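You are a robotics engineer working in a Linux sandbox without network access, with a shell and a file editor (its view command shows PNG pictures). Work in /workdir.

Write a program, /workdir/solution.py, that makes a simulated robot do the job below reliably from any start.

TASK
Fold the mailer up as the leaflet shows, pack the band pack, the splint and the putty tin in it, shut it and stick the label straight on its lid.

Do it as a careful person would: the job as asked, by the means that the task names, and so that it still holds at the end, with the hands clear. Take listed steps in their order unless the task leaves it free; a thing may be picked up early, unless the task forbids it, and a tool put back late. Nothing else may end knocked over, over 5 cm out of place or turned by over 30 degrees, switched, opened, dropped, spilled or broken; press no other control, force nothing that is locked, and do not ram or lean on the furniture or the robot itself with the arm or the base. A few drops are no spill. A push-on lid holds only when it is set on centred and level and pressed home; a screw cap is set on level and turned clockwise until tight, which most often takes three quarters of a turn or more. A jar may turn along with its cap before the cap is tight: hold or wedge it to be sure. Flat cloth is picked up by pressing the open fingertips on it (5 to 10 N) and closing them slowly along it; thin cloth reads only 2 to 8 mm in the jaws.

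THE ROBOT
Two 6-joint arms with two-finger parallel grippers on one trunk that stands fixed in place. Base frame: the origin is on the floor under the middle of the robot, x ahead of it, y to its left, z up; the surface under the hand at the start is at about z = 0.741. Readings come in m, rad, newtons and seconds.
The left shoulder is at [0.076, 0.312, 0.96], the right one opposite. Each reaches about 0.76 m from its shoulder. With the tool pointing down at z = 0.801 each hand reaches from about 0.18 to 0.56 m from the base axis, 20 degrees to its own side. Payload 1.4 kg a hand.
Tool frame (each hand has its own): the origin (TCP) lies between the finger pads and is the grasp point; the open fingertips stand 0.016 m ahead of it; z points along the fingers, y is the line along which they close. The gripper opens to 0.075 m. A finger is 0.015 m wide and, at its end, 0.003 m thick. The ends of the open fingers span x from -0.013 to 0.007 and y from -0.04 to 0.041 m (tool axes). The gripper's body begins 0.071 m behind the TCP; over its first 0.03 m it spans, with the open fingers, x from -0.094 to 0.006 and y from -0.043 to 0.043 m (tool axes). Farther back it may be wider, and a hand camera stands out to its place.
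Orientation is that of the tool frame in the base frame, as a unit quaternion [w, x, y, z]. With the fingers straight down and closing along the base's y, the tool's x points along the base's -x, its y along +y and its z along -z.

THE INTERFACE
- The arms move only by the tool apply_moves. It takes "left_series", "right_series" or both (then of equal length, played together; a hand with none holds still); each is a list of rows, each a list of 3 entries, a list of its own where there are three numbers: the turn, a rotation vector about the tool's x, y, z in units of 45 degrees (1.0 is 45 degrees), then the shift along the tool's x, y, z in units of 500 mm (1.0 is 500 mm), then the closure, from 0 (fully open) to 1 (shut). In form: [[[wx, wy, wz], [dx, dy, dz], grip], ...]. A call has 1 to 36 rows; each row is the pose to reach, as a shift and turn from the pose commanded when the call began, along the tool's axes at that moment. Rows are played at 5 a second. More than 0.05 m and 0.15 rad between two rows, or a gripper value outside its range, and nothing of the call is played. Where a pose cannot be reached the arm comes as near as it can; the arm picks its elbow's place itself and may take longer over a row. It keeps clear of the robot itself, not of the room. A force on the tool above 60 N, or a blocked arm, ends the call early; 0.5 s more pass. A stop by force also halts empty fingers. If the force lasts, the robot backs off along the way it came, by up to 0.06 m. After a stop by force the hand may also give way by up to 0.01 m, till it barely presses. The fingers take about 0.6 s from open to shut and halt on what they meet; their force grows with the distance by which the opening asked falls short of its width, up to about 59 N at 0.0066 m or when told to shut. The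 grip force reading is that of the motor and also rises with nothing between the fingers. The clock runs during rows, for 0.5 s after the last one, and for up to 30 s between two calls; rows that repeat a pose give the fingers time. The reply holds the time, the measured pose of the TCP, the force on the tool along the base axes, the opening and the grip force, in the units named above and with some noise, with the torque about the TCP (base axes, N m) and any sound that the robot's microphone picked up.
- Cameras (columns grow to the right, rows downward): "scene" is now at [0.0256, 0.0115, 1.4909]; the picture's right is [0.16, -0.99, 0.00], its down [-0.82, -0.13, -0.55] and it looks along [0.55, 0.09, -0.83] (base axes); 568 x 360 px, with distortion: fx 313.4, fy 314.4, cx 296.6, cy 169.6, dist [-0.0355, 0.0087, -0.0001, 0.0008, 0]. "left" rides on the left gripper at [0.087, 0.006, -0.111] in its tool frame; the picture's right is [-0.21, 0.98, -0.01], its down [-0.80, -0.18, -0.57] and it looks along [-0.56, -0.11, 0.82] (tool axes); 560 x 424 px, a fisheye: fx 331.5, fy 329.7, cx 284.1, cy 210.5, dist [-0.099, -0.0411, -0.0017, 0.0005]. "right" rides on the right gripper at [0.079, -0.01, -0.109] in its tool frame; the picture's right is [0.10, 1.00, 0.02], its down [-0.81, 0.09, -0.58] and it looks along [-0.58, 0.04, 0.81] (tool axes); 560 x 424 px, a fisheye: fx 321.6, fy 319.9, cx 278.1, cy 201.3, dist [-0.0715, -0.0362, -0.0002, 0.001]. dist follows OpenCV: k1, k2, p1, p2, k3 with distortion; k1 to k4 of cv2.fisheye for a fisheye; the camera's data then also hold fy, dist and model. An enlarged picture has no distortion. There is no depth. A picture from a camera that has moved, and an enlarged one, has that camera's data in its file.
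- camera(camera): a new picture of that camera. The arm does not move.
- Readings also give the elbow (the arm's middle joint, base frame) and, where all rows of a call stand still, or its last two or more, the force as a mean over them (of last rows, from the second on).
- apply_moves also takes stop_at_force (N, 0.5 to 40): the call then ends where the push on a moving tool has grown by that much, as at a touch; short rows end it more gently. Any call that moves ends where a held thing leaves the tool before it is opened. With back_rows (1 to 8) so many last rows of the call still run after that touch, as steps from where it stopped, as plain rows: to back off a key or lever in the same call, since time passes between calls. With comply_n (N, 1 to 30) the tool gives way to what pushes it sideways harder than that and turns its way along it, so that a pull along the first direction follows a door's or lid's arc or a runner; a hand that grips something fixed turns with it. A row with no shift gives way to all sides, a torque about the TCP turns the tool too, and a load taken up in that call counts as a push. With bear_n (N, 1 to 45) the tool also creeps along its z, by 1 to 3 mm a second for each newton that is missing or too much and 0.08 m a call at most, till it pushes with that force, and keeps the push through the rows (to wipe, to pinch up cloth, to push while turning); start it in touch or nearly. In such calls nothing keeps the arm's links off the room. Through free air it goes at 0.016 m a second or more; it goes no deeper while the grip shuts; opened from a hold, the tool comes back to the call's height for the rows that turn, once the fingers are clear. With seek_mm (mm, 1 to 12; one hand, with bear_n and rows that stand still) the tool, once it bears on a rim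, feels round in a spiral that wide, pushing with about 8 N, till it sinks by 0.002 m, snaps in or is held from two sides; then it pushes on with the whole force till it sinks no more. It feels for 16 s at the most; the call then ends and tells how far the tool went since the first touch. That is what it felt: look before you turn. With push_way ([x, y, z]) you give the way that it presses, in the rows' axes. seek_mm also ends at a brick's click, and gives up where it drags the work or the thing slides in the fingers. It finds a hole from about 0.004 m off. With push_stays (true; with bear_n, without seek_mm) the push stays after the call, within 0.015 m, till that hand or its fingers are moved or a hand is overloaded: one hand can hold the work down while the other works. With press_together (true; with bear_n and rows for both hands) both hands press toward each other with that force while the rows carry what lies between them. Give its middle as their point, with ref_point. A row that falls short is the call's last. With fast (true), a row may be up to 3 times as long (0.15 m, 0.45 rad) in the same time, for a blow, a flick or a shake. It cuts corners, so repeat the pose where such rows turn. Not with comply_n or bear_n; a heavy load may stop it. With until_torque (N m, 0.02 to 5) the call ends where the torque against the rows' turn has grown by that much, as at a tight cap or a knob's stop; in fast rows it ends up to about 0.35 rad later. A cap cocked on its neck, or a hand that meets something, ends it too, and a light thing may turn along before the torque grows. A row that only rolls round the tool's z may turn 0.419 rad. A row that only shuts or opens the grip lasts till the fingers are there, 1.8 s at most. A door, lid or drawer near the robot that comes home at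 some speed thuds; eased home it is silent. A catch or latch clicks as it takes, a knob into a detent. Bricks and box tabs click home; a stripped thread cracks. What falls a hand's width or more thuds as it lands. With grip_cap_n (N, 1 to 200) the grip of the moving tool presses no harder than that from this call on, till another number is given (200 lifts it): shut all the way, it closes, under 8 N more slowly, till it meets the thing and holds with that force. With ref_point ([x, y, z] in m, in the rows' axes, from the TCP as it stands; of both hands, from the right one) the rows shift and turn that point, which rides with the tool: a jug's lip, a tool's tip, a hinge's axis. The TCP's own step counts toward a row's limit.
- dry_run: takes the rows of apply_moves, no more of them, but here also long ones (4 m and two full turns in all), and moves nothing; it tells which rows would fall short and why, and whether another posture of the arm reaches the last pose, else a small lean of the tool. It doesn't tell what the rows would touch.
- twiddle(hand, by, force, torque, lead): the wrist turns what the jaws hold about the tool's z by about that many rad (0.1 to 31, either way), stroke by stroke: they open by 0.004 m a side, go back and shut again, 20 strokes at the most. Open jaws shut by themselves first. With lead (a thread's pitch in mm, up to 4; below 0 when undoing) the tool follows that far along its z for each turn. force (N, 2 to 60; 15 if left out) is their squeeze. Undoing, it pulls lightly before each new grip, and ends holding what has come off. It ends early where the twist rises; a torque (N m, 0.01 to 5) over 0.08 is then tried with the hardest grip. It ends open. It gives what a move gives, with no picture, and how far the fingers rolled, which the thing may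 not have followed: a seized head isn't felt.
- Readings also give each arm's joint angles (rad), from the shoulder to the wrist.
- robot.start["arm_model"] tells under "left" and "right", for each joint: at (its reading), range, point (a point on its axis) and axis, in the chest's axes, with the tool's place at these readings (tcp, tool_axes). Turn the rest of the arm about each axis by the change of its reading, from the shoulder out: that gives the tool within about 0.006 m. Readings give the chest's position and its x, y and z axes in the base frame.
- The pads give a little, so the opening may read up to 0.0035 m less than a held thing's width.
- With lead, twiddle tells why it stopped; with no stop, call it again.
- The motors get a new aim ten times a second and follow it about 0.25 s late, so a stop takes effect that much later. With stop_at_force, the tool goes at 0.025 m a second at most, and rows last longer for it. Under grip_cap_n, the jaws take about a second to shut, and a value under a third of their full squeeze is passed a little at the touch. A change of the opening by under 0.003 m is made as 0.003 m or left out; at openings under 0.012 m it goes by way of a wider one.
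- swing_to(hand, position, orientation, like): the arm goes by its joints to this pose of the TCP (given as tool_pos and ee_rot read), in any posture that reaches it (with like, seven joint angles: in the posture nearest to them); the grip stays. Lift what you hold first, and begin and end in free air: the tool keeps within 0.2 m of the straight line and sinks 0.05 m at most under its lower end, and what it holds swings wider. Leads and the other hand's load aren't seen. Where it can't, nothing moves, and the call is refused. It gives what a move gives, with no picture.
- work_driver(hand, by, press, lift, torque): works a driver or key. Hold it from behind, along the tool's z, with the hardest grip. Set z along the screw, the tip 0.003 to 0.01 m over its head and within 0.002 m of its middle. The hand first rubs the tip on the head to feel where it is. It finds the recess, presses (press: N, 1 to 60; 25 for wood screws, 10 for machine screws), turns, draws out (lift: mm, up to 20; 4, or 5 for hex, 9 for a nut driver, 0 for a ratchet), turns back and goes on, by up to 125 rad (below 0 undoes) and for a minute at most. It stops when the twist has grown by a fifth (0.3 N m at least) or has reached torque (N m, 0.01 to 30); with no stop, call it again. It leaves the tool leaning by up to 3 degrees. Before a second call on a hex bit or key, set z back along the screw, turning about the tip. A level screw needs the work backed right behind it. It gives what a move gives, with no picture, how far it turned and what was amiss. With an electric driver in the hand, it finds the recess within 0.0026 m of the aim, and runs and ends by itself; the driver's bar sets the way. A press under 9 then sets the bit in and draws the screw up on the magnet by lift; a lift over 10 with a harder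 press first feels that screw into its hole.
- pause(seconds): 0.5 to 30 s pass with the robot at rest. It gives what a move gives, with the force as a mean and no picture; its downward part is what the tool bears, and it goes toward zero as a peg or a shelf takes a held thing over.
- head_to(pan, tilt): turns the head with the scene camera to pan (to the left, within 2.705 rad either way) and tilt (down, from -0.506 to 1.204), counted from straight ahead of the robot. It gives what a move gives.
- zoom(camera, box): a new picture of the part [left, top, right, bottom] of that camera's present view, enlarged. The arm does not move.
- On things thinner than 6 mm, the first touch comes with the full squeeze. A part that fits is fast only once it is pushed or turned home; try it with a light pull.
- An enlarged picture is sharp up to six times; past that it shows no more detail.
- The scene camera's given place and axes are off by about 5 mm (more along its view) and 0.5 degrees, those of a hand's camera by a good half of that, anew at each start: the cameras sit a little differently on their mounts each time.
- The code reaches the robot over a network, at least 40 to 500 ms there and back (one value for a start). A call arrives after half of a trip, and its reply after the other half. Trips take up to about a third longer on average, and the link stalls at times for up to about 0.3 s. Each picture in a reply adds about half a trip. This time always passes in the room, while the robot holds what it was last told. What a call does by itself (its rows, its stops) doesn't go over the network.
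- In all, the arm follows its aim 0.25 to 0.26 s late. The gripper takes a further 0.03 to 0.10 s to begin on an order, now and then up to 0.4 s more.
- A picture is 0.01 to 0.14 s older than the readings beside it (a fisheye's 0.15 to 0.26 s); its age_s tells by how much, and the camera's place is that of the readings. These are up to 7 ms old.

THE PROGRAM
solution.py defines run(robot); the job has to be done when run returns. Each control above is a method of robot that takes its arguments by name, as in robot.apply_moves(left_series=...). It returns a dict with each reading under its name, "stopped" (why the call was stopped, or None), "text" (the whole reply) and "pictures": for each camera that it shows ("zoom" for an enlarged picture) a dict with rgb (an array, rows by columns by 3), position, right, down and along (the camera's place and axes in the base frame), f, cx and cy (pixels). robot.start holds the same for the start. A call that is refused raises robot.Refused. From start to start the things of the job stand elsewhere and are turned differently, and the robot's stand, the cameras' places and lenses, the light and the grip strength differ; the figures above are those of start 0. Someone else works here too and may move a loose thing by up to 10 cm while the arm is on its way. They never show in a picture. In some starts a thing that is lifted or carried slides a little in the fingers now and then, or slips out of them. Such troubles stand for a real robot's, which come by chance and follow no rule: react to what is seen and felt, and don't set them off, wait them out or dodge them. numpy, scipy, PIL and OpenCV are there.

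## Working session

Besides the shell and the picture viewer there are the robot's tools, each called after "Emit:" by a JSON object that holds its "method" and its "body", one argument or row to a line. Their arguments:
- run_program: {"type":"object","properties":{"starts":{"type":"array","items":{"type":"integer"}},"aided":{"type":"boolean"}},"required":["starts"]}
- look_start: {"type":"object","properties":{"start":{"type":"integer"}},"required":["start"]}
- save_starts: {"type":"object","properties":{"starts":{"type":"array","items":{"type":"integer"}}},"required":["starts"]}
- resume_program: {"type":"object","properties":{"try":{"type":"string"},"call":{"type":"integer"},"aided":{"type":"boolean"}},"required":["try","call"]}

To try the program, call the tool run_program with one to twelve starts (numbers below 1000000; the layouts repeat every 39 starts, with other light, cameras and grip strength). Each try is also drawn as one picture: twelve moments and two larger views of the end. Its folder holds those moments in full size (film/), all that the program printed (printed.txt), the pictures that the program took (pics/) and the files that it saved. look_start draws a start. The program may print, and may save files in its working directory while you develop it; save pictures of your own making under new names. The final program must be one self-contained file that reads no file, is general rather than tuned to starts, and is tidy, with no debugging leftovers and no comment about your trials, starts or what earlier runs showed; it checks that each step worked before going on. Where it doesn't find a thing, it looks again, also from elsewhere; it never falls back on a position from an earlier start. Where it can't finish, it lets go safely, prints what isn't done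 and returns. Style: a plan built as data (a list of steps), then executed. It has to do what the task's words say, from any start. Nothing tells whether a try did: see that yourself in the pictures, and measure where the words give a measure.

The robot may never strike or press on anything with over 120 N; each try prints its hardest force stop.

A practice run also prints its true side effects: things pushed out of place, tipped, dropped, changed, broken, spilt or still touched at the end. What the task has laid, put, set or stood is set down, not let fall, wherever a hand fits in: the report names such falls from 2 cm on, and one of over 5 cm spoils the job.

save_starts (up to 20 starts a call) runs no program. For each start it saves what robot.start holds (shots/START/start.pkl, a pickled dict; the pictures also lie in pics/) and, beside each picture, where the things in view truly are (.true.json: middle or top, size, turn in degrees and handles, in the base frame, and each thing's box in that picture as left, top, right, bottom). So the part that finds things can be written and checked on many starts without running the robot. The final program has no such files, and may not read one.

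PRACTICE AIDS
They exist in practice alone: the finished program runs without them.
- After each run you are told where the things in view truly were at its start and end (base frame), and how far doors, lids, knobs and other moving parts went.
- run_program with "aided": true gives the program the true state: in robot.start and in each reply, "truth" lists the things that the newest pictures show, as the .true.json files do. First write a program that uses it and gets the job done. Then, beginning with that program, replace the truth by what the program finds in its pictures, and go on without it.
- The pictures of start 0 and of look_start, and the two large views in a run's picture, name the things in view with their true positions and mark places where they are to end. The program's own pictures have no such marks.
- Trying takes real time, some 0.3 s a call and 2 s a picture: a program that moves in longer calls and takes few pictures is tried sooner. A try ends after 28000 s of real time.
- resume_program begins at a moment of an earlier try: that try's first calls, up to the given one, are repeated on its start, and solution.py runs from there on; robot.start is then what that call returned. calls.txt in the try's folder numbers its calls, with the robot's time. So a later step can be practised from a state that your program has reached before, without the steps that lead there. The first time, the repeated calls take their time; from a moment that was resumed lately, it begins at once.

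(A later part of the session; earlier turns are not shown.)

```bash
cd /workdir && ls && wc -l src/*.py && cat src/shut.py
```

```text
__pycache__
b.sh
bads.pkl
clean.py
exp
f.sh
fs.sh
g.sh
l.sh
log.txt
ls.sh
old
p.sh
pics
r.sh
runs
s.sh
shots
solution.py
src
start0
tmp
tools
v.sh
z.sh
    77 src/blank.py
   263 src/core.py
   364 src/fold.py
    87 src/label.py
   219 src/look.py
   425 src/motion.py
   161 src/pack.py
   105 src/plan.py
   129 src/shut.py
   253 src/sight.py
   159 src/slide.py
   167 src/survey.py
   289 src/work.py
  2698 total


# ---------------------------------------------------------------- shutting the lid

SHUT = {"lid": 90, "tuck": 92, "left wing": 92, "right wing": 92, "front": 90, "back": 90}
LID_TOP = np.array([0, 0, 65]) * MM


def flap_spot(hand, flap, radius):
    """A place of the flat blank (mm) on a flap of the lid, so far from its crease."""
    return (SIDE[hand] * 20, 244 + radius) if flap == "tuck" else (SIDE[hand] * (92.2 + radius), 186)


def flap_bending(hand, flap, angles, over, rest, press):
    """Stops that take a flap of the standing lid by its faces, bend it over and let it go where it should rest."""
    s, now = SIDE[hand], angles[flap]
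    skews, (radius, clear) = np.arange(20, 71, 10), (24, 88) if flap == "tuck" else (20, 65)

    def stop(angle, opening=0, back=0):
        grasp = astride(flap, *flap_spot(hand, flap, radius), {**angles, flap: angle}, [angle], 270 - s * skews,
                        closure=closure_for(opening), force=(0, 0, 0 if opening else -press), speed=0.08)
        return replace(grasp, poses=grasp.poses @ pose(None, -back * MM * EZ), costs=np.tile((skews / 30 - 1.6) ** 2, 2))

    return ([stop(now, 40, min(clear, 72)), stop(now, 40), stop(now)] + [stop(angle) for angle in np.linspace(now, over, 6)[1:]]
            + [stop((over + rest) / 2), stop(rest), stop(rest, 40), stop(rest, 40, 5), stop(rest, 40, clear)])


def flap_nipping(hand, flap, angles, over, push):
    """Stops that roll a bent flap over with one finger and nip it against the lid."""
    lid, now = folded(angles)["lid"][:3, :3], angles[flap]
    inward, out = lid[:, 2], lid @ np.cross(EZ, PANELS[flap][2])

    def stop(angle, off=0):
        then = {**angles, flap: angle}
        place = folded(then)[flap]
        point = apply(place, np.array([*flap_spot(hand, flap, 38), 0]) * MM) / MM + off * out
        opening = 38 * math.sin(max(angle, 90) * DEG) + np.interp(angle, (110, 135, 170), (16, 7, 2))
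        like = both(near(2, -out, 70), near(1, inward, np.interp(angle, (90, 150), (30, 17)), True))
        return touch(point, -place[:3, 2], like, inward, angles=then, closure=closure_for(opening), speed=0.04,
                     without=(flap, "lid"), force=-push * np.interp(angle, (now, now + 40, 130, 170), (0, 1, 0.8, 0)) * out)

    way = [stop(now, 22)] + [stop(angle) for angle in np.linspace(now, over, 7)]
    return way + eased([stop(95, 30)] + [stop(angle) for angle in (95, 115, 135, 153)])


def work_flaps(bench, *strokes):
    strokes = [bench.begin(stroke) for stroke in strokes]
    for part, dwell in ((slice(2), 0.5), (slice(2, -5), 6), (slice(-5, -2), 0.5)):
        bench.play(*(stroke[part] for stroke in strokes))
        bench.rig.wait(dwell)
    bench.play(*(stroke[-2:] for stroke in strokes))
    for stroke in strokes:
        flap = stroke.stops[-1].without[0]
        bench.angles[flap] = stroke.stops[-1].angles[flap]


def bend_wings(bench, attempt):
    """Bends both wings at once: their twists on the box then cancel."""
    work_flaps(bench, *(bench.plan(hand, flap_bending(hand, f"{hand} wing", bench.angles, 90, 48, 2)) for hand in HANDS))


def bend_tuck(bench, attempt):
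    work_flaps(bench, bench.plan_either(lambda hand: flap_bending(hand, "tuck", bench.angles, 82, 43, 5)))


def fold_tuck(bench, attempt):
    work_flaps(bench, bench.plan_either(lambda hand: flap_nipping(hand, "tuck", bench.angles, 172, 5)))


def fold_wing(bench, attempt, hand):
    stroke = bench.plan(hand, flap_nipping(hand, f"{hand} wing", bench.angles, 156, 3.2))
    clamp_front(bench, stroke)
    work_flaps(bench, stroke)


def lid_lowering(hand, angles):
    """Stops that roll the tuck over with one finger, nip it toward the lid and lower both till it is behind the front wall.

    That finger then swings up and out over the wall, while the other stays on the lid and presses it home.
    """
    def stop(lid, tuck, push=(0, 0), wider=0, upright=0, high=0):
        then, lean = {**angles, "lid": lid, "tuck": tuck}, max(lid - 26, -12)
        places, across = folded(then), rot(EX * lean * DEG) @ EY
        opening = (3 + 30 * math.sin(max(tuck, 90) * DEG)) / math.cos((lid - lean) * DEG)
        point = apply(places["tuck"], np.array([*flap_spot(hand, "tuck", 30), 0]) * MM) / MM + high * EZ
        panel, finger, point = ("lid", EY, point + opening * across) if upright else ("tuck", -EY, point)
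        turns, costs = leaning(-EY, lean - upright, (0,))
        return touch(point, -places[panel][:3, 2], lambda _: costs, finger, turns, angles=then, speed=0.05,
                     closure=closure_for(opening + wider), force=places["lid"][:3, :3] @ (0, -push[0], push[1]),
                     without=LID_PANELS + ("front",))

    lid, tuck = angles["lid"], angles["tuck"]
    rolling = np.linspace((lid, tuck, 12), (lid + 6, max(112, tuck + 18), 0), 4)
    return ([stop(lid, tuck, wider=16, high=35)] + [stop(a, b, (min(4, (b - tuck) / 9), 0), wider) for a, b, wider in rolling]
            + [stop(angle, 130, (np.interp(angle, (20, 45, 70), (2.2, 1.2, 0.8)), min(2.2, (angle - lid) / 17)))
               for angle in np.linspace(min(lid + 14, 62), 70, 5)]
            + [stop(72, 130, (0.8, 2.5), 13, 22), stop(75, 130, (0.8, 3), 32, 43), stop(83, 130, (0.4, 4), 32, 51),
               stop(90, 130, (0, 5), 32, 58), stop(90, 130, (0, 12), 32, 58), stop(90, 130, (0, 0), 32, 58),
               stop(60, 130, (0, 0), 40, 28, 70)])


def lid_pressing(angles):
    """Stops that press the lid down by its fold with the shut fingertips."""
    def stop(angle, press=0.0, off=0):
        return on_panel("lid", -25, 228, {**angles, "lid": angle}, off, like=near(2, (0.2, 0.15, -1), 30),
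                        force=-press * EZ, without=("lid", "tuck"), speed=0.05)

    now = min(angles["lid"], 84)
    return ([stop(now, off=35), stop(now)] + [stop(angle, 2.5) for angle in np.linspace(now, 90, 4)[1:]]
            + [stop(90, 11), stop(90), stop(90, off=95)])


def shut_lid(bench, attempt):
    plan_labelling(bench)  # once the lid is down, the box cannot be moved
    stroke = bench.plan("left", lid_lowering("left", bench.angles))
    bench.play(bench.begin(stroke)[:4])
    bench.settle(stroke[:5], 3)
    bench.play(stroke[5:10])
    bench.play(stroke[10:-2], extra=bench.settle(stroke[:10], 2))
    bench.rig.wait(6)
    bench.play(stroke[-2:])
    bench.angles.update(lid=90, tuck=100)


def press_lid(bench, attempt):
    stroke = bench.plan("left", lid_pressing(bench.angles))
    bench.play(bench.begin(stroke)[:-2])
    bench.rig.wait(5 + 5 * attempt)
    bench.play(stroke[-2:])
```

```bash
cd /workdir && cat src/plan.py && cat b.sh r.sh s.sh g.sh
```

```text
# ---------------------------------------------------------------- the plan

@dataclass
class Step:
    what: str
    action: Callable  # takes the bench and the number of earlier attempts
    measure: Callable  # takes the bench and tells how far the step has got
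    goal: float = 0.5
    kept: float = 0.5  # what will do once it is done, or has been tried three times
    stand: Stand = None
    tries: int = 5


def crease(name):
    return lambda bench: bench.angles[name]


def edge_height(bench, hand):
    """About how far (mm) the edge of a side wall stands off the table."""
    return (130 * bench.angles[f"{hand} outer"] + 40 * rolled(bench.angles, hand)) * DEG


def ear_height(bench):
    """An ear is wanted as a handle till the back wall is up."""
    return 90 if bench.angles["back"] > 33 else max(map(bench.angles.get, BACK_EARS))


def achieved(what):
    return lambda bench: what in bench.achieved


AS_IT_LIES = Stand()
OPEN = Stand(0.395)
CLEAR_BEHIND = replace(OPEN, hidden=((-70, 240, 120), (70, 240, 120)))
BY_THE_SIDE = {hand: Stand(0.41, ((SIDE[hand] * 250, 0, 50),)) for hand in HANDS}
TRAY = Stand(0.41)

PLAN = [
    Step("find the things", survey, achieved("survey")),
    *[Step(f"gauge the {hand} hand", partial(calibrate, hand=hand), achieved(f"{hand} hand")) for hand in HANDS],
    Step("prise up an ear", prise_ear, ear_height, 10, 8, AS_IT_LIES),
    Step("raise the ear as a handle", raise_ear, ear_height, 30, 24, AS_IT_LIES),
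    Step("crease the front wall", partial(crease_wall, wall="front", spots=((50, -86), (75, -86), (25, -86))), crease("front"), 7, 6, OPEN),
    Step("lift the front wall", partial(raise_front, over=137), crease("front"), 58, 46, OPEN),
    Step("lift the lid", lift_back, crease("back"), 36, 33, CLEAR_BEHIND),
    Step("stand the back wall up", raise_back, crease("back"), 82, 68, OPEN),
    Step("stand the front wall up", partial(raise_front, over=161), crease("front"), 83, 72, OPEN),
    *[Step(f"turn in the {ear}", partial(fold_ear, ear=ear), crease(ear), 65, 45, OPEN)
      for ear in ("left back ear", "left front ear", "right back ear", "right front ear")],
    *[step for hand in HANDS for step in (
        Step(f"crease the {hand} side", partial(crease_wall, wall=f"{hand} outer", spots=((152, -30), (156, -48), (156, -10))),
             partial(edge_height, hand=hand), 12, 8, TRAY),
        Step(f"raise the {hand} side", partial(raise_side, hand=hand), crease(f"{hand} outer"), 36, 25, BY_THE_SIDE[hand]))],
    *[Step(f"lock the {hand} side", partial(lock_side, hand=hand), achieved(f"{hand} side"), stand=TRAY, tries=7) for hand in HANDS],
    *[Step(f"pack the {name}", partial(pack, name=name), achieved(name), stand=replace(TRAY, rehearsed=False), tries=9)
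      for name in ITEMS],
    Step("bend the lid's wings", bend_wings, lambda bench: min(bench.angles[f"{hand} wing"] for hand in HANDS), 35, 25, TRAY),
    Step("bend the tuck flap", bend_tuck, crease("tuck"), 30, 25, TRAY),
    Step("fold the tuck flap", fold_tuck, crease("tuck"), 85, 65, TRAY),
    *[Step(f"fold the {hand} wing", partial(fold_wing, hand=hand), crease(f"{hand} wing"), 85, 78, TRAY) for hand in HANDS],
    Step("shut the lid", shut_lid, crease("lid"), 61, 61, TRAY),
    Step("press the lid home", press_lid, crease("lid"), 86, 61, AS_IT_LIES),
    Step("stick the label on", stick_label, achieved("label"), tries=4),
    Step("see that the lid has stayed shut", press_lid, crease("lid"), 86, 86, AS_IT_LIES),
]


def perform(bench, step, attempt):
    """One attempt at a step, and a look at what came of it."""
    bench.whim = bench.random.normal(0, 0.3 * min(attempt // 2, 2), (3, 3))
    for arm in bench.arms.values():
        arm.wariness *= bool(attempt)
    try:
        if step.stand:
            bring_to(bench, attempt, step.stand, step.action)
        step.action(bench, attempt)
        bench.step_back()
    except Trouble as trouble:
        print(f"Could not {step.what}: {trouble}.")
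        bench.recover()
    if step.stand:
        with contextlib.suppress(Trouble):
            find_mailer(bench)


def execute(bench, plan):
    """Always works on the first step that is not done; gives the steps that are left."""
    while True:
        left = [step for step in plan if step.measure(bench) < (step.kept if step.what in bench.passed else step.goal)]
        bench.passed |= {step.what for step in plan[:plan.index(left[0]) if left else None]}
        if not left or bench.attempts[left[0].what] >= left[0].tries:
            return left
        step = left[0]
        (bench.passed.add if bench.attempts[step.what] == 2 else bench.passed.discard)(step.what)
        perform(bench, step, bench.attempts[step.what])
        bench.attempts[step.what] += 1


def run(robot):
    bench = Bench(Rig(robot))
    left = execute(bench, PLAN)
    bench.recover()
    print("Not done: " + "; ".join(step.what for step in left) if left else "Done.")
cd /workdir; cat src/core.py src/blank.py src/sight.py src/survey.py src/motion.py src/look.py src/work.py src/fold.py src/pack.py src/slide.py src/shut.py src/label.py src/plan.py > clean.py
if [ "$1" = clean ]; then cp clean.py solution.py; else cat clean.py exp/dev.py ${1:+exp/$1.py} > solution.py; fi; python3 -m py_compile solution.py
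# sh r.sh RUN CALL EXP : builds a resuming solution.py
cd /workdir; sh b.sh $3; python3 tools/res.py $1 $2 >> solution.py; python3 -m py_compile solution.py
# sh s.sh RUN FROMPATTERN [TOPATTERN]: one line a step
awk -v a="$2" -v b="${3:-@@@}" '/^STEP/{if($0~a)p=1; if($0~b)p=0} p' runs/$1/log.txt | grep -E "${G:-STEP|SEEN|>>|PRINT|DRAG|CRASH|STUCK|MOVED}" | sed -E 's/\[[0-9]+s\] //; s/ cpu [0-9]+//; s/SEEN.*\|//; s/^STEP \[[0-9]+s /@/; s/\(the readings.*one//; s/; the commanded pose is now the measured one//; s/stopped in row//; s/the force on the tool passed its limit at/FORCE/; s/out of reach, approached as far as the arm can//; s/the held thing left the tool/slip/; s/, got to.*//; s/Not done:.*/NOT DONE/; s/ the / /g' | sed -E "s/${X:-@@@}//g" | tr -s ' ' | tr '\n' ';' | sed 's/;@#/\n#/g' | cut -c1-${W:-260}; echo
# sh g.sh RUN FROM [N]: condensed log from a step on
awk -v a="$2" '/^STEP/&&$0~a{p=1} p' runs/$1/log.txt | grep -vE "not at|why|ITEM|MOVED (band|splint|putty)" | sed -E 's/\[[0-9]+s\] //; s/ cpu [0-9]+//; s/ z\[[-0-9 ]+\]//g; s/ c\[[0-9 ]+\] [0-9]+s//; s/ err\[[-0-9 ]+\] [-0-9.]+//; s/; the commanded pose is now the measured one//' | sed -E "s/${X:- [LR](o|t|i|fe|be)=[-0-9(!)]+}//g; s/  +/ /g" | cut -c1-${W:-130} | head -${3:-30}
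```

```bash
cd /workdir && cat src/work.py
```

```text
# ---------------------------------------------------------------- working on the mailer

ROUGH_TABLE_HEIGHT = 0.741
BRACE = np.array([0.52, 0.52, 0])
PARKED = {hand: pose(axes(-EZ, -EX), (0.27, -0.45 * SIDE[hand], 1.0)) for hand in HANDS}


@dataclass
class Stroke:
    """Stops with the tool poses chosen for them."""

    hand: str
    stops: list
    poses: np.ndarray
    cost: float = 0.0

    def __getitem__(self, part):
        return Stroke(self.hand, self.stops[part], self.poses[part])


class Bench:
    """The robot together with what is known of the things on the table."""

    def __init__(self, rig):
        self.rig, self.arms, self.eyes = rig, rig.arms, Eyes(rig)
        self.mailer = level(0.4, 0, ROUGH_TABLE_HEIGHT, 0)
        self.seen = {name: 0.0 for name in PANELS}  # the creases as they were last measured
        self.angles = dict(self.seen)  # and as they should be by now
        self.edge = self.table_hue = self.label = None
        self.things, self.items = {}, {}  # points to keep clear of; the things to pack
        self.holds, self.clamps = {}, set()
        self.achieved = set()  # what was heard or checked and is not looked at again
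        self.passed, self.attempts = set(), Counter()  # of the plan's steps
        self.random = np.random.default_rng(0)
        self.whim = np.zeros((3, 3))  # a liking for other postures, after a failure

    def inland(self, points):
        """How far points are behind the table's near edge."""
        return points[..., 0] - self.edge[0] - self.edge[1] * points[..., 1]

    def put(self, name, item):
        self.items[name], self.things[name] = item, box_points(item.place, item.size)

    def shift(self, mailer):
        """Takes note of a new pose of the mailer, and of what is packed in it."""
        for name in self.achieved & set(ITEMS):
            self.put(name, replace(self.items[name], place=mailer @ inverse(self.mailer) @ self.items[name].place))
        self.mailer = mailer

    def rehearse(self, action, mailer, items=()):
        """Whether an action gets as far as its first move, with the mailer at a pose and only these loose things about."""
        def plan(hand, *choices):
            stroke = Bench.plan(trial, hand, *choices)
            trial.room(hand).route(PARKED[hand], stroke.poses[0], stroke.stops[0].closure, self.random)
            return stroke

        def halt(*_):
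            raise StopIteration

        trial = copy.copy(self)
        trial.mailer, trial.plan, trial.travel = mailer, plan, halt
        trial.things = {name: cloud for name, cloud in self.things.items() if name in items or name not in ITEMS}
        try:
            action(trial, 0)
        except Trouble:
            return False
        except StopIteration:
            pass
        return True

    def locked_creases(self):
        """The creases that are not measured: of what still lies flat, is locked or is hidden under the lid."""
        def flat(name):
            return not name or not self.angles[name] and not self.seen[name] and flat(PANELS[name][0])

        known = {name: self.angles[name] for name in PANELS if flat(name) or name in LID_PANELS[1:] and self.angles["lid"] > LOWERED}
        for hand in HANDS:
            if f"{hand} side" in self.achieved:
                known.update(zip(side_panels(hand), (89.6, 80, 99, 89.5, 89.5)))
        if {"left side", "right side"} <= self.achieved:
            known.update(front=89, back=90)
        return known

    def room(self, hand, angles=None, without=(), other=None):
        """The room for a hand, with the other arm where it is, or at the given poses and closure."""
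        points = [apply(self.mailer, raised_points({**self.angles, **(angles or {})}, without))]
        points += [cloud for name, cloud in self.things.items() if name not in without]
        arm = self.arms[OTHER[hand]]
        return Room(self.arms[hand], self.mailer[2, 3], np.vstack(points),
                    whole_arm(arm.hand, *(other or ([arm.at, arm.aim], arm.closure))))

    def plan(self, hand, *choices):
        """The best of several lists of stops, as a stroke. The other arm is taken to be out of the way."""
        found, trouble, other = [], None, (PARKED[OTHER[hand]], 1.0)
        for stops in choices:
            stops = [replace(stop, costs=stop.costs + np.sum(stop.poses[:, :3, :3] * self.whim, (1, 2))) for stop in stops]
            try:
                found.append((*plan_stroke(self.mailer, stops, (self.room(hand, stop.angles, stop.without, other)
                                                                for stop in stops)), stops))
            except Trouble as error:
                trouble = error
        if not found:
            raise trouble
        poses, cost, stops = min(found, key=lambda entry: entry[1])
        return Stroke(hand, stops, poses, cost)

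    def plan_either(self, stops_for):
        """The stroke of the hand that makes it more easily."""
        found = []
        for hand in HANDS:
            with contextlib.suppress(Trouble):
                found.append(self.plan(hand, stops_for(hand)))
        if not found:
            raise Trouble("neither hand has reach and room for the stroke")
        return min(found, key=lambda stroke: stroke.cost)

    def travel(self, hand, goal, closure=1.0):
        """Takes a hand through free air to a pose."""
        self.let_go(hand)
        arm = self.arms[hand]
        joints = self.room(hand).route(arm.aim, goal, min(closure, arm.closure), self.random)
        if not self.rig.follow(hand, joints, closure):
            raise Trouble(f"the {hand} hand was stopped on its way")

    def begin(self, stroke):
        """Travels to a stroke's first stop and gives the rest of it."""
        self.travel(stroke.hand, stroke.poses[0], stroke.stops[0].closure)
        return stroke[1:]

    def pushed(self, stroke, extra=0.0):
        return [pushing(stroke.hand, T, self.mailer[:3, :3] @ stop.force + extra, stop.at)
                for stop, T in zip(stroke.stops, stroke.poses)]

    def play(self, *strokes, extra=0.0):
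        """Plays a stroke, or two together; a hand that holds the mailer braces against the push."""
        paths = {stroke.hand: [(T, stop.closure) for stop, T in zip(stroke.stops, self.pushed(stroke, extra))]
                 for stroke in strokes}
        stops = strokes[0].stops
        for hand, (T, force) in self.holds.items():
            paths[hand] = [pushing(hand, T, force - self.mailer[:3, :3] @ (BRACE * stop.force)) for stop in stops]
        if not self.rig.move(paths, [stop.speed for stop in stops]):
            raise Trouble("a hand was stopped in its stroke")

    def short_of(self, stroke):
        return apply(stroke.poses[-1], TIP) - apply(self.arms[stroke.hand].at, TIP)

    def settle(self, stroke, most=4.0, repeats=3):
        """At a stroke's last stop, pushes on harder or softer (by so many newtons at most) till the tips are there."""
        way, extra = unit(np.diff(apply(stroke.poses[-2:], TIP), axis=0)[0]), 0.0
        for _ in range(repeats):
            lag = self.short_of(stroke) @ way
            if abs(lag) > MM:
                extra = np.clip(extra + 220 * lag, -most / 2, most)
                self.play(stroke[-1:], extra=extra * way)
        return extra * way

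    def home_in(self, hand, goal, within=0.8 * MM):
        """In free air, makes up for what the tool falls short of a pose."""
        arm = self.arms[hand]
        for _ in range(3):
            lag = apply(goal, TIP) - apply(arm.at, TIP)
            if not within < np.linalg.norm(lag) < 0.012:
                break
            self.rig.move({hand: [pose(None, 0.7 * lag) @ arm.aim]})

    def tip(self, hand):
        """Where the fingertips are in the mailer's frame, in mm."""
        return apply(inverse(self.mailer) @ self.arms[hand].at, TIP) / MM

    def holding_pose(self, hand, stop, strokes, press):
        """The best of a stop's poses for a hand that has to leave room for these strokes."""
        stops = [stop for stroke in strokes for stop in stroke.stops]
        poses = np.vstack([[*stroke.poses, *self.pushed(stroke)] for stroke in strokes])
        room = self.room(hand, without=stop.without, other=(poses, min(stop.closure for stop in stops)))
        swept = [raised_points({**self.angles, **passed.angles}, stop.without) for passed in stops]
        room.points = np.vstack([room.points, apply(self.mailer, np.vstack(swept))])
        room.points = room.points[np.unique((room.points / 0.01).round(), axis=0, return_index=True)[1]]
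        brace = -BRACE * max((stop.force for stop in stops), key=lambda force: math.hypot(*force[:2]))
        return plan_stroke(self.mailer, [replace(stop, force=brace - press * EZ)], [room])[0][0]

    def bear_down(self, hand, T, press):
        force = -press * EZ * 0.165 / max(0.165, gap(T, pushing(hand, T, -press * EZ))[0])
        for force in np.outer((1, 0.8, 0.6), force):
            self.holds[hand] = T, force
            if self.rig.move({hand: [pushing(hand, T, force * share) for share in (0, 0.2, 0.45, 0.7, 1)]},
                             [0.07, 0.1, 0.16, 0.16, 0.16]):
                return
        raise Trouble(f"the {hand} hand cannot hold the mailer down")

    def pinning(self, spots, *strokes, press=16, height=3):
        """A pose for the hand that these strokes leave free, with its shut tips on the mailer at one of the spots."""
        hand = OTHER[strokes[0].hand]
        spots = [spot for spot in spots if self.inland(apply(self.mailer, np.array([*spot, 0]) * MM)) > 0.022]
        if not spots:
            raise Trouble("the mailer has no table under it where it is to be held down")
        like = near(2, self.mailer[:3, :3].T @ (0.15, 0.25 * SIDE[hand], -1), 45)
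        return self.holding_pose(hand, either([touch((*spot, height), EZ, like) for spot in spots]), strokes, press)

    def hold(self, spots, *strokes, press=16, height=3):
        """Pins the mailer down for these strokes."""
        hand, T = OTHER[strokes[0].hand], self.pinning(spots, *strokes, press=press, height=height)
        self.travel(hand, pose(None, 0.02 * EZ) @ T)
        self.bear_down(hand, T, press)

    @contextlib.contextmanager
    def pinch(self, stroke):
        """Takes a panel between the fingers at a stroke's first stop, for as long as the rest of it is played."""
        self.clamp(stroke.hand, stroke.poses[0], 0, stroke.stops[0].closure)
        del self.holds[stroke.hand]
        yield stroke[1:]
        self.holds[stroke.hand] = stroke.poses[-1], np.zeros(3)
        self.let_go(stroke.hand)

    def clamp(self, hand, T, press, closure=closure_for(44)):
        """Holds the mailer by a panel."""
        self.travel(hand, T @ DRAWN_BACK, closure)
        self.rig.move({hand: [T]})
        self.home_in(hand, T, 2 * MM)
        self.rig.grip(hand, 1)
        self.clamps.add(hand)
        self.bear_down(hand, T, press)

    def let_go(self, hand):
        if hand in self.holds:
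            T, force = self.arms[hand].at, self.holds.pop(hand)[1]
            away = [pose(None, 0.025 * EZ) @ T]
            if hand in self.clamps:
                self.clamps.remove(hand)
                away = [(goal, closure_for(44)) for goal in (T, T, T, T @ DRAWN_BACK)]
            self.rig.move({hand: [pushing(hand, T, force * share) for share in (0.7, 0.45, 0.2, 0)] + away}, 0.16)

    def step_back(self):
        """Takes both hands out of the head camera's way."""
        for hand in sorted(HANDS, key=lambda hand: hand in self.holds):
            if gap(self.arms[hand].aim, PARKED[hand])[0] > 0.01:
                self.travel(hand, PARKED[hand])

    def recover(self):
        """After trouble: takes the force off both hands, opens them a little, draws them back and parks them."""
        self.holds, self.clamps = {}, set()
        for _ in range(3):
            with contextlib.suppress(Trouble):
                for hand, arm in self.arms.items():
                    if gap(arm.at, PARKED[hand])[0] > 0.03:
                        self.rig.come_to_rest(hand)
                        arm.load, loose = 0.0, closure_for(min(75, arm.opening / MM + 14 * (arm.opening > 1.5 * MM)))
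                        self.rig.grip(hand, loose, grip_cap_n=200)
                        ways = arm.at @ pose(None, self.random.normal(0, 0.015, (40, 3))) @ DRAWN_BACK
                        ways = pose(None, 0.015 * EZ) @ ways
                        self.rig.move({hand: [ways[np.argmax(self.room(hand).clearance(ways, loose))]]})
                return self.step_back()


def on_panel(name, x, y, angles, off=0, **more):
    """A stop with the fingertips on a panel's outside, at a place of the flat blank (mm), or so far off it."""
    place = folded(angles)[name]
    return touch(apply(place, np.array([x, y, -off]) * MM) / MM, -place[:3, 2], angles=angles, **more)


FINGER_EDGES = np.array([(x, side * (2.5 + 0.37 * back), 16 - back) for back in range(0, 50, 4)
                         for x in (7, -9 - 1.27 * back) for side in (-1, 1)]) * MM


def behind(name, x, y, angles, like, off=0, **more):
    """A stop with shut fingers laid on a panel's outside, their tips over a place of the flat blank (mm)."""
    place, outline = folded(angles)[name], PANELS[name][3]
    costs = like(TURNS)
    turns = place[:3, :3].T @ TURNS[np.isfinite(costs)]
    flat = pose(turns, np.array([x, y, 0]) * MM - turns @ TIP)
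    points = apply(flat, FINGER_EDGES)
    over = np.all((points[..., :2] > outline.min(0)[:2]) & (points[..., :2] < outline.max(0)[:2]), -1)
    depth = np.where(over, points[..., 2], 0).max(1)
    flat[:, 2, 3] -= depth + off * MM
    return Stop(place @ flat, costs[np.isfinite(costs)] + ((points[..., 2].max(1) + depth) / 0.03) ** 2, angles, **more)


def astride(name, x, y, angles, bends, ways, **more):
    """A stop with a finger on each face of a panel and the tips at a place of the flat blank (mm).

    bends: what the panel's own crease may be, the best first; ways: where the tool may point, in degrees from the blank's x.
    """
    ways = np.asarray(ways, float) * DEG
    turns = np.array([axes(z, s * np.cross(EZ, z)) for s in (1, -1) for z in rot(np.outer(ways, EZ)) @ EX])
    flat = pose(turns, np.array([x, y, 1.5]) * MM - turns @ TIP)
    poses = np.vstack([folded({**angles, name: bend})[name] @ flat for bend in bends])
    costs = np.repeat(((np.array(bends) - bends[0]) / 25) ** 2, len(flat))
    return Stop(poses, costs, angles, grasps=np.tile(np.arange(len(flat)), len(bends)), **{"without": (name,), **more})
```

```bash
cd /workdir && cat src/blank.py src/label.py; ls runs | tail -14
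```

```text
# ---------------------------------------------------------------- the mailer
# Its frame: origin under the middle of its floor, x to its right, y toward its lid, z up.

CARD = 3 * MM
HUB = np.array([0, 58, 0]) * MM  # the middle of the flat blank


def _both_sides(half):
    return half + [(-x, y) for x, y in reversed(half) if x]


def _panels():
    """name: (parent, point on the crease, axis that folds it up, outline), for the flat blank in mm."""
    ear = [(100, 65), (153.5, 65), (157, 68.5), (157, 106), (132.5, 119.5), (100, 122)]
    panels = {
        "floor": (None, (0, 0), (1, 0), _both_sides([(103.2, -61.5), (103.2, 61.5)])),
        "front": ("floor", (0, -61.5), (-1, 0),
                  _both_sides([(0, -114), (7.5, -117), (10.5, -124.5), (100, -124.5), (100, -61.5)])),
        "back": ("floor", (0, 61.5), (1, 0), _both_sides([(100, 61.5), (100, 124.5)])),
        "lid": ("back", (0, 124.5), (1, 0), _both_sides([(92.2, 124.5), (92.2, 244)])),
        "tuck": ("lid", (0, 244), (1, 0),
                 _both_sides([(87.3, 244), (87.3, 278), (84.5, 289), (76.5, 297), (65.5, 300)])),
    }
    side = {
        "front ear": ("front", 100, [(x, -y) for x, y in reversed(ear)]),
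        "back ear": ("back", 100, ear),
        "outer": ("floor", 103.2, [(103.2, -61.5), (166.4, -62.3), (166.4, 62.3), (103.2, 61.5)]),
        "top": ("outer", 166.4, [(166.4, -58), (173.1, -58), (173.1, 58), (166.4, 58)]),
        "inner": ("top", 173.1, [(173.1, -58), (233.7, -55.5), (233.7, 55.5), (173.1, 58)]),
        "wing": ("lid", 92.2, [(92.2, 126.5), (99, 127), (110, 131.5), (128, 148), (145.7, 176.5),
                               (145.7, 217.5), (92.2, 236.5)]),
    }
    for hand, s in (("left", -1), ("right", 1)):
        for name, (parent, crease, outline) in side.items():
            panels[f"{hand} {name}"] = (f"{hand} {parent}" if parent in side else parent, (s * crease, 0),
                                        (0, -s), [(s * x, y) for x, y in outline[::s]])
    return {name: (parent, np.array([*point, 1.5]) * MM, np.array([*axis, 0.0]),
                   np.array([(x, y, 1.5) for x, y in outline]) * MM)
            for name, (parent, point, axis, outline) in panels.items()}


PANELS = _panels()
LID_PANELS = ("lid", "tuck", "left wing", "right wing")


def folded(angles):
    """For each panel, the motion that takes it from the flat blank to where these creases (degrees) put it.

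    Under "lying", another panel than the floor may be named that stays flat on the table.
    """
    places = {None: np.eye(4)}
    for name, (parent, point, axis, _) in PANELS.items():
        angle = angles.get(name, 0.0)
        places[name] = places[parent] @ about(point, axis * angle * DEG) if angle else places[parent]
    if "lying" in angles:
        return {name: inverse(places[angles["lying"]]) @ place for name, place in places.items()}
    return places


def _cover(outline):
    """Points spread over a panel."""
    low, high = outline.min(0), outline.max(0)
    grid = [(x, y, low[2]) for x in np.arange(low[0] + 0.012, high[0], 0.016)
            for y in np.arange(low[1] + 0.012, high[1], 0.016)
            if cv2.pointPolygonTest(outline[:, :2].astype(np.float32), (x, y), True) > 0.005]
    return np.vstack([outline, along_outline(outline, 0.01)[0], np.reshape(grid, (-1, 3))])


PANEL_POINTS = {name: _cover(panel[3]) for name, panel in PANELS.items()}


def raised_points(angles, without=()):
    """Points of the panels that stand off the table."""
    places = folded(angles)
    points = np.vstack([apply(places[name], PANEL_POINTS[name]) for name in PANELS if name not in without])
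    return points[points[:, 2] > 5 * MM]


# ---------------------------------------------------------------- the label
# Its frame: origin in its middle, x along its long side, y from the edge that overhangs the feeder to the far one.

LABEL_SEAT = pose(None, LID_TOP + 8 * MM * EX)


def corner_grasp(frame, point, slope, roll=0, opening=0, back=0, **more):
    """A stop with the fingers on both faces of the label's near right corner, which is at a point (mm) of a frame.

    Where the wrist needs it, the tool is a little steeper and less rolled.
    """
    skews = np.arange(-52, 69, 8)
    flat = np.array([axes(z, s * np.cross(EZ, z)) for s in (1, -1) for z in rot(np.outer(skews, EZ) * DEG) @ EY])
    easings = np.array([(steeper, less * roll) for steeper in (0, 7, 14) for less in (0, 0.5, 1)])
    turns = np.vstack([rot(-EX * (slope + steeper) * DEG) @ rot(EY * (roll - less) * DEG) @ flat for steeper, less in easings])
    poses = frame @ pose(turns, np.array(point) * MM - turns @ TIP) @ pose(None, -back * MM * EZ)
    costs = np.add.outer(np.sum((easings / 12) ** 2, 1), np.tile((skews / 30) ** 2, 2)).ravel()
    return Stop(poses, costs, SHUT, closure=closure_for(opening), without=("feeder", "glue", "lid"),
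                grasps=np.resize(np.arange(len(flat)), len(turns)), **more)


def label_peeling(frame):
    """Stops that take the label's overhanging corner and peel it off the feeder, its outer edge first."""
    return ([corner_grasp(frame, (42, -34, 0), 6, 0, *jaws) for jaws in ((30, 45), (30, 0), (0, 0))]
            + [corner_grasp(frame, (42, -33, high), 20, roll, force=pull * EZ, speed=0.02)
               for high, roll, pull in ((6, 0, 2.5), (8, -6, 4), (10, -12, 4))]
            + [corner_grasp(frame, (42, -30, high), 20, roll) for high, roll in ((60, -8), (100, 0))])


def label_laying():
    """Stops that lay the hanging label on the lid, its far edge first, and draw the fingers out from under it."""
    return [corner_grasp(LABEL_SEAT, *station, speed=0.03, swing=90) for station in (
        ((42, -11, 85), 32, 16), ((42, -11, 57), 32, 16), ((42, -23, 42), 32, 10), ((42, -29, 27), 32, 5),
        ((42, -32, 11), 32, 0), ((42, -28, 17), 32, 0, 14), ((62, -48, 29), 32, 0, 14))]


def label_pressing():
    """Stops that press the label on, spot by spot, with the shut fingertips."""
    spots = [(x, y) for row, y in enumerate((29, 0, -25)) for x in (-31, 0, 33)[::1 if row % 2 else -1]]
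    return [touch(LABEL_SEAT[:3, 3] / MM + (x, y, high), EZ, near(2, (-0.3, 0.2, -1), 35), force=-press * EZ,
                  angles=SHUT, without=("lid",)) for x, y in spots for high, press in ((16, 0), (1, 0), (0, 7), (0, 7), (16, 0))]


def plan_labelling(bench):
    peeling = label_peeling(inverse(bench.mailer) @ bench.label)
    stroke = bench.plan("right", peeling + label_laying())
    return stroke[:len(peeling)], stroke[len(peeling):], bench.plan("right", label_pressing())


def is_labelled(bench):
    """Whether the label lies straight on the lid, all of it."""
    find_mailer(bench)
    top = apply(bench.mailer, LID_TOP)
    view = bench.eyes.close_up(top, 0.15, 0.1)
    yaws = yaw_of(bench.mailer) / DEG + np.arange(-30, 31, 3)
    label = fit_label(view, best_rectangle(view, whiteness(view, bench.table_hue), top, 0.1, LABEL, yaws)[0])
    if label is None:
        return False
    label = inverse(bench.mailer) @ label
    return abs(yaw_of(label)) < 8 * DEG and np.all(np.abs(apply(label, rim_of(LABEL)[0]))[:, :2] < (0.093, 0.063))


def stick_label(bench, attempt):
    """The left hand keeps the lid down, which the glue would else draw open."""
    feeder = bench.label
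    find_label(bench)
    if gap(feeder, bench.label)[0] > 0.11:
        bench.label = feeder
        raise Trouble("the label is no longer on its feeder")
    peeling, laying, pressing = plan_labelling(bench)
    bench.play(bench.begin(peeling)[:1])
    bench.home_in("right", peeling.poses[1])
    bench.rig.grip("right", 1)
    bench.play(peeling[3:])
    bench.hold([(-74, y) for y in (-20, 0)], laying, pressing, press=6, height=66)
    bench.play(laying[:1])
    bench.home_in("right", laying.poses[0])
    bench.play(laying[1:-2])
    bench.rig.wait(2)
    bench.play(laying[-2:-1])
    bench.play(laying[-1:])
    bench.play(bench.begin(pressing))
    bench.step_back()
    if is_labelled(bench):
        bench.achieved.add("label")
144_start195
145_start195
146_start234
146_start236
146_start239
146_start241
146_start244
146_start247
146_start252
146_start254
146_start257
146_start261
146_start265
146_start270
```

```bash
cd /workdir && for r in 252 261 244 257 254; do echo "== $r"; W=330 X=' [LR](o|t|i|fe|be)=[-0-9(!)]+' sh s.sh 146_start$r "bend the lid" | head -16; done
```

```text
== 252
@#533] bend lid's wings (0); MOVED mailer [-5 0 0] -1 ; MOVED band pack [-5 1 0] -1 ; MOVED splint [-4 1 0] -1 ; MOVED putty tin [-4 0 0] -1 ; MOVED band pack [4 0 0] 2 ; lid=8 Lw=50 Rw=50
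#545] bend tuck flap (0); MOVED putty tin [0 2 0] 3 ; lid=11 tuck=35 Lw=49 Rw=48
#555] fold tuck flap (0); MOVED mailer [16 1 0] 0 ; MOVED band pack [15 0 1] 0 ; MOVED splint [15 1 0] 0 ; MOVED putty tin [14 1 0] 0 ; >> 9 (left hand): slip work_flaps; lid=10 tuck=97 Lw=49 Rw=48
#569] fold left wing (0); lid=8 tuck=96 Lw=89 Rw=48
#585] fold right wing (0); lid=7 tuck=97 Lw=89 Rw=92
#602] shut lid (0); lid=65
#613] press lid home (0); lid=67
#619] press lid home (1); lid=67
#625] press lid home (2); MOVED band pack [-3 3 0] 0 ; MOVED splint [-3 3 0] 0 ; MOVED band pack [3 -3 0] 1 ; lid=67
#631] stick label on (0); MOVED mailer [-2 -24 0] 4 stick_label>hold>travel>follow; MOVED mailer [-10 -2 0] -5 ; MOVED mailer [-20 -6 0] -8 ; lid=60 tuck=100(!75); STUCK [-10 12 90] yaw -4.0 tilt 31 lid 57.6
#669] shut lid (1);PRINT Could not shut lid: right hand has no room at stop 10 of its stroke @plan_labelling>plan>plan_stroke.; lid=60
#673] shut lid (2);PRINT Could not shut lid: right hand has no room at stop 10 of its stroke @plan_labelling>plan>plan_stroke.; lid=60 tuck=100(!75)
#677] shut lid (3);PRINT Could not shut lid: right hand has no room at stop 10 of its stroke @plan_labelling>plan>plan_stroke.; lid=60
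#681] shut lid (4);PRINT Could not shut lid: right hand has no room at stop 10 of its stroke @plan_labelling>plan>plan_stroke.; lid=60 tuck=100(!75);PRINT NOT DONE;

== 261
@#645] bend lid's wings (0); lid=6 Lw=51 Rw=51
#657] bend tuck flap (0); MOVED mailer [10 6 -1] 2 ; MOVED band pack [7 5 0] 2 ; MOVED splint [11 4 0] 2 ; MOVED putty tin [8 4 0] 2 ; lid=9 tuck=38 Lw=49 Rw=50
#667] fold tuck flap (0); lid=7 tuck=101 Lw=50 Rw=50
#677] fold left wing (0); lid=4 tuck=102 Lw=90 Rw=50
#694] fold right wing (0); lid=5 tuck=110(!99) Lw=90 Rw=93
#710] shut lid (0); lid=69
#718] press lid home (0); lid=71
#724] press lid home (1); lid=71
#730] press lid home (2); lid=72
#736] stick label on (0); MOVED mailer [2 -18 0] 2 stick_label>hand_shot; lid=73; STUCK [-8 3 88] yaw -2.0 tilt 20 lid 69.0
#768] stick label on (1);PRINT Could not stick label on: label is not to be seen @stick_label>find_label>search.
#780] stick label on (2);PRINT Could not stick label on: label is not to be seen @stick_label>find_label>search.
#795] stick label on (3);PRINT Could not stick label on: label is not to be seen @stick_label>find_label>search.;PRINT NOT DONE;

== 244
@#483] bend lid's wings (0); Lw=50 Rw=48
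#495] bend tuck flap (0); lid=3 tuck=39 Lw=49 Rw=47
#505] fold tuck flap (0); tuck=100 Lw=50 Rw=48
#515] fold left wing (0); tuck=100 Lw=90 Rw=48
#531] fold right wing (0); tuck=100 Lw=91 Rw=92
#548] shut lid (0); lid=71
#558] press lid home (0); lid=72
#564] press lid home (1); lid=72
#570] press lid home (2); MOVED splint [-2 2 0] 360 ; lid=90
#576] stick label on (0); lid=90; STUCK [13 4 61] yaw 0.0 tilt 2 lid 90.9;PRINT Done.;

== 257
@#570] bend lid's wings (0); lid=5 Lw=49 Rw=50
#582] bend tuck flap (0); MOVED mailer [4 2 0] 1 ; MOVED splint [5 3 0] 1 ; lid=8 tuck=37 Lw=48 Rw=50
#592] fold tuck flap (0); lid=4 tuck=105 Lw=49 Rw=51
#602] fold left wing (0); lid=4 tuck=106(!101) Lw=91 Rw=51
#621] fold right wing (0); lid=4 tuck=107(!100) Lw=91 Rw=94
#638] shut lid (0); MOVED mailer [-4 0 0] 0 ; lid=90
#648] stick label on (0); lid=72; STUCK [11 6 74] yaw -4.0 tilt 20 lid 74.7
#679] stick label on (1);PRINT Could not stick label on: label is not to be seen @stick_label>find_label>search.
#691] stick label on (2);PRINT Could not stick label on: label is not to be seen @stick_label>find_label>search.
#706] stick label on (3);PRINT Could not stick label on: label is not to be seen @stick_label>find_label>search.;PRINT NOT DONE;

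== 254
@#528] bend lid's wings (0); MOVED band pack [-3 -11 -1] 7 ; MOVED splint [11 -13 -1] 7 ; MOVED putty tin [4 -12 0] 7 ; DRAG 2 to [410 40 746] -90; ; Lw=51 Rw=51
#549] bend tuck flap (0); tuck=41 Lw=50 Rw=50
#559] fold tuck flap (0); tuck=97 Lw=51 Rw=51
#569] fold left wing (0); tuck=97 Lw=91 Rw=51
#585] fold right wing (0); tuck=97 Lw=90 Rw=95
#601] shut lid (0); lid=90
#610] stick label on (0); lid=90; STUCK [10 -3 60] yaw 1.0 tilt 2 lid 91.1;PRINT Done.;
```

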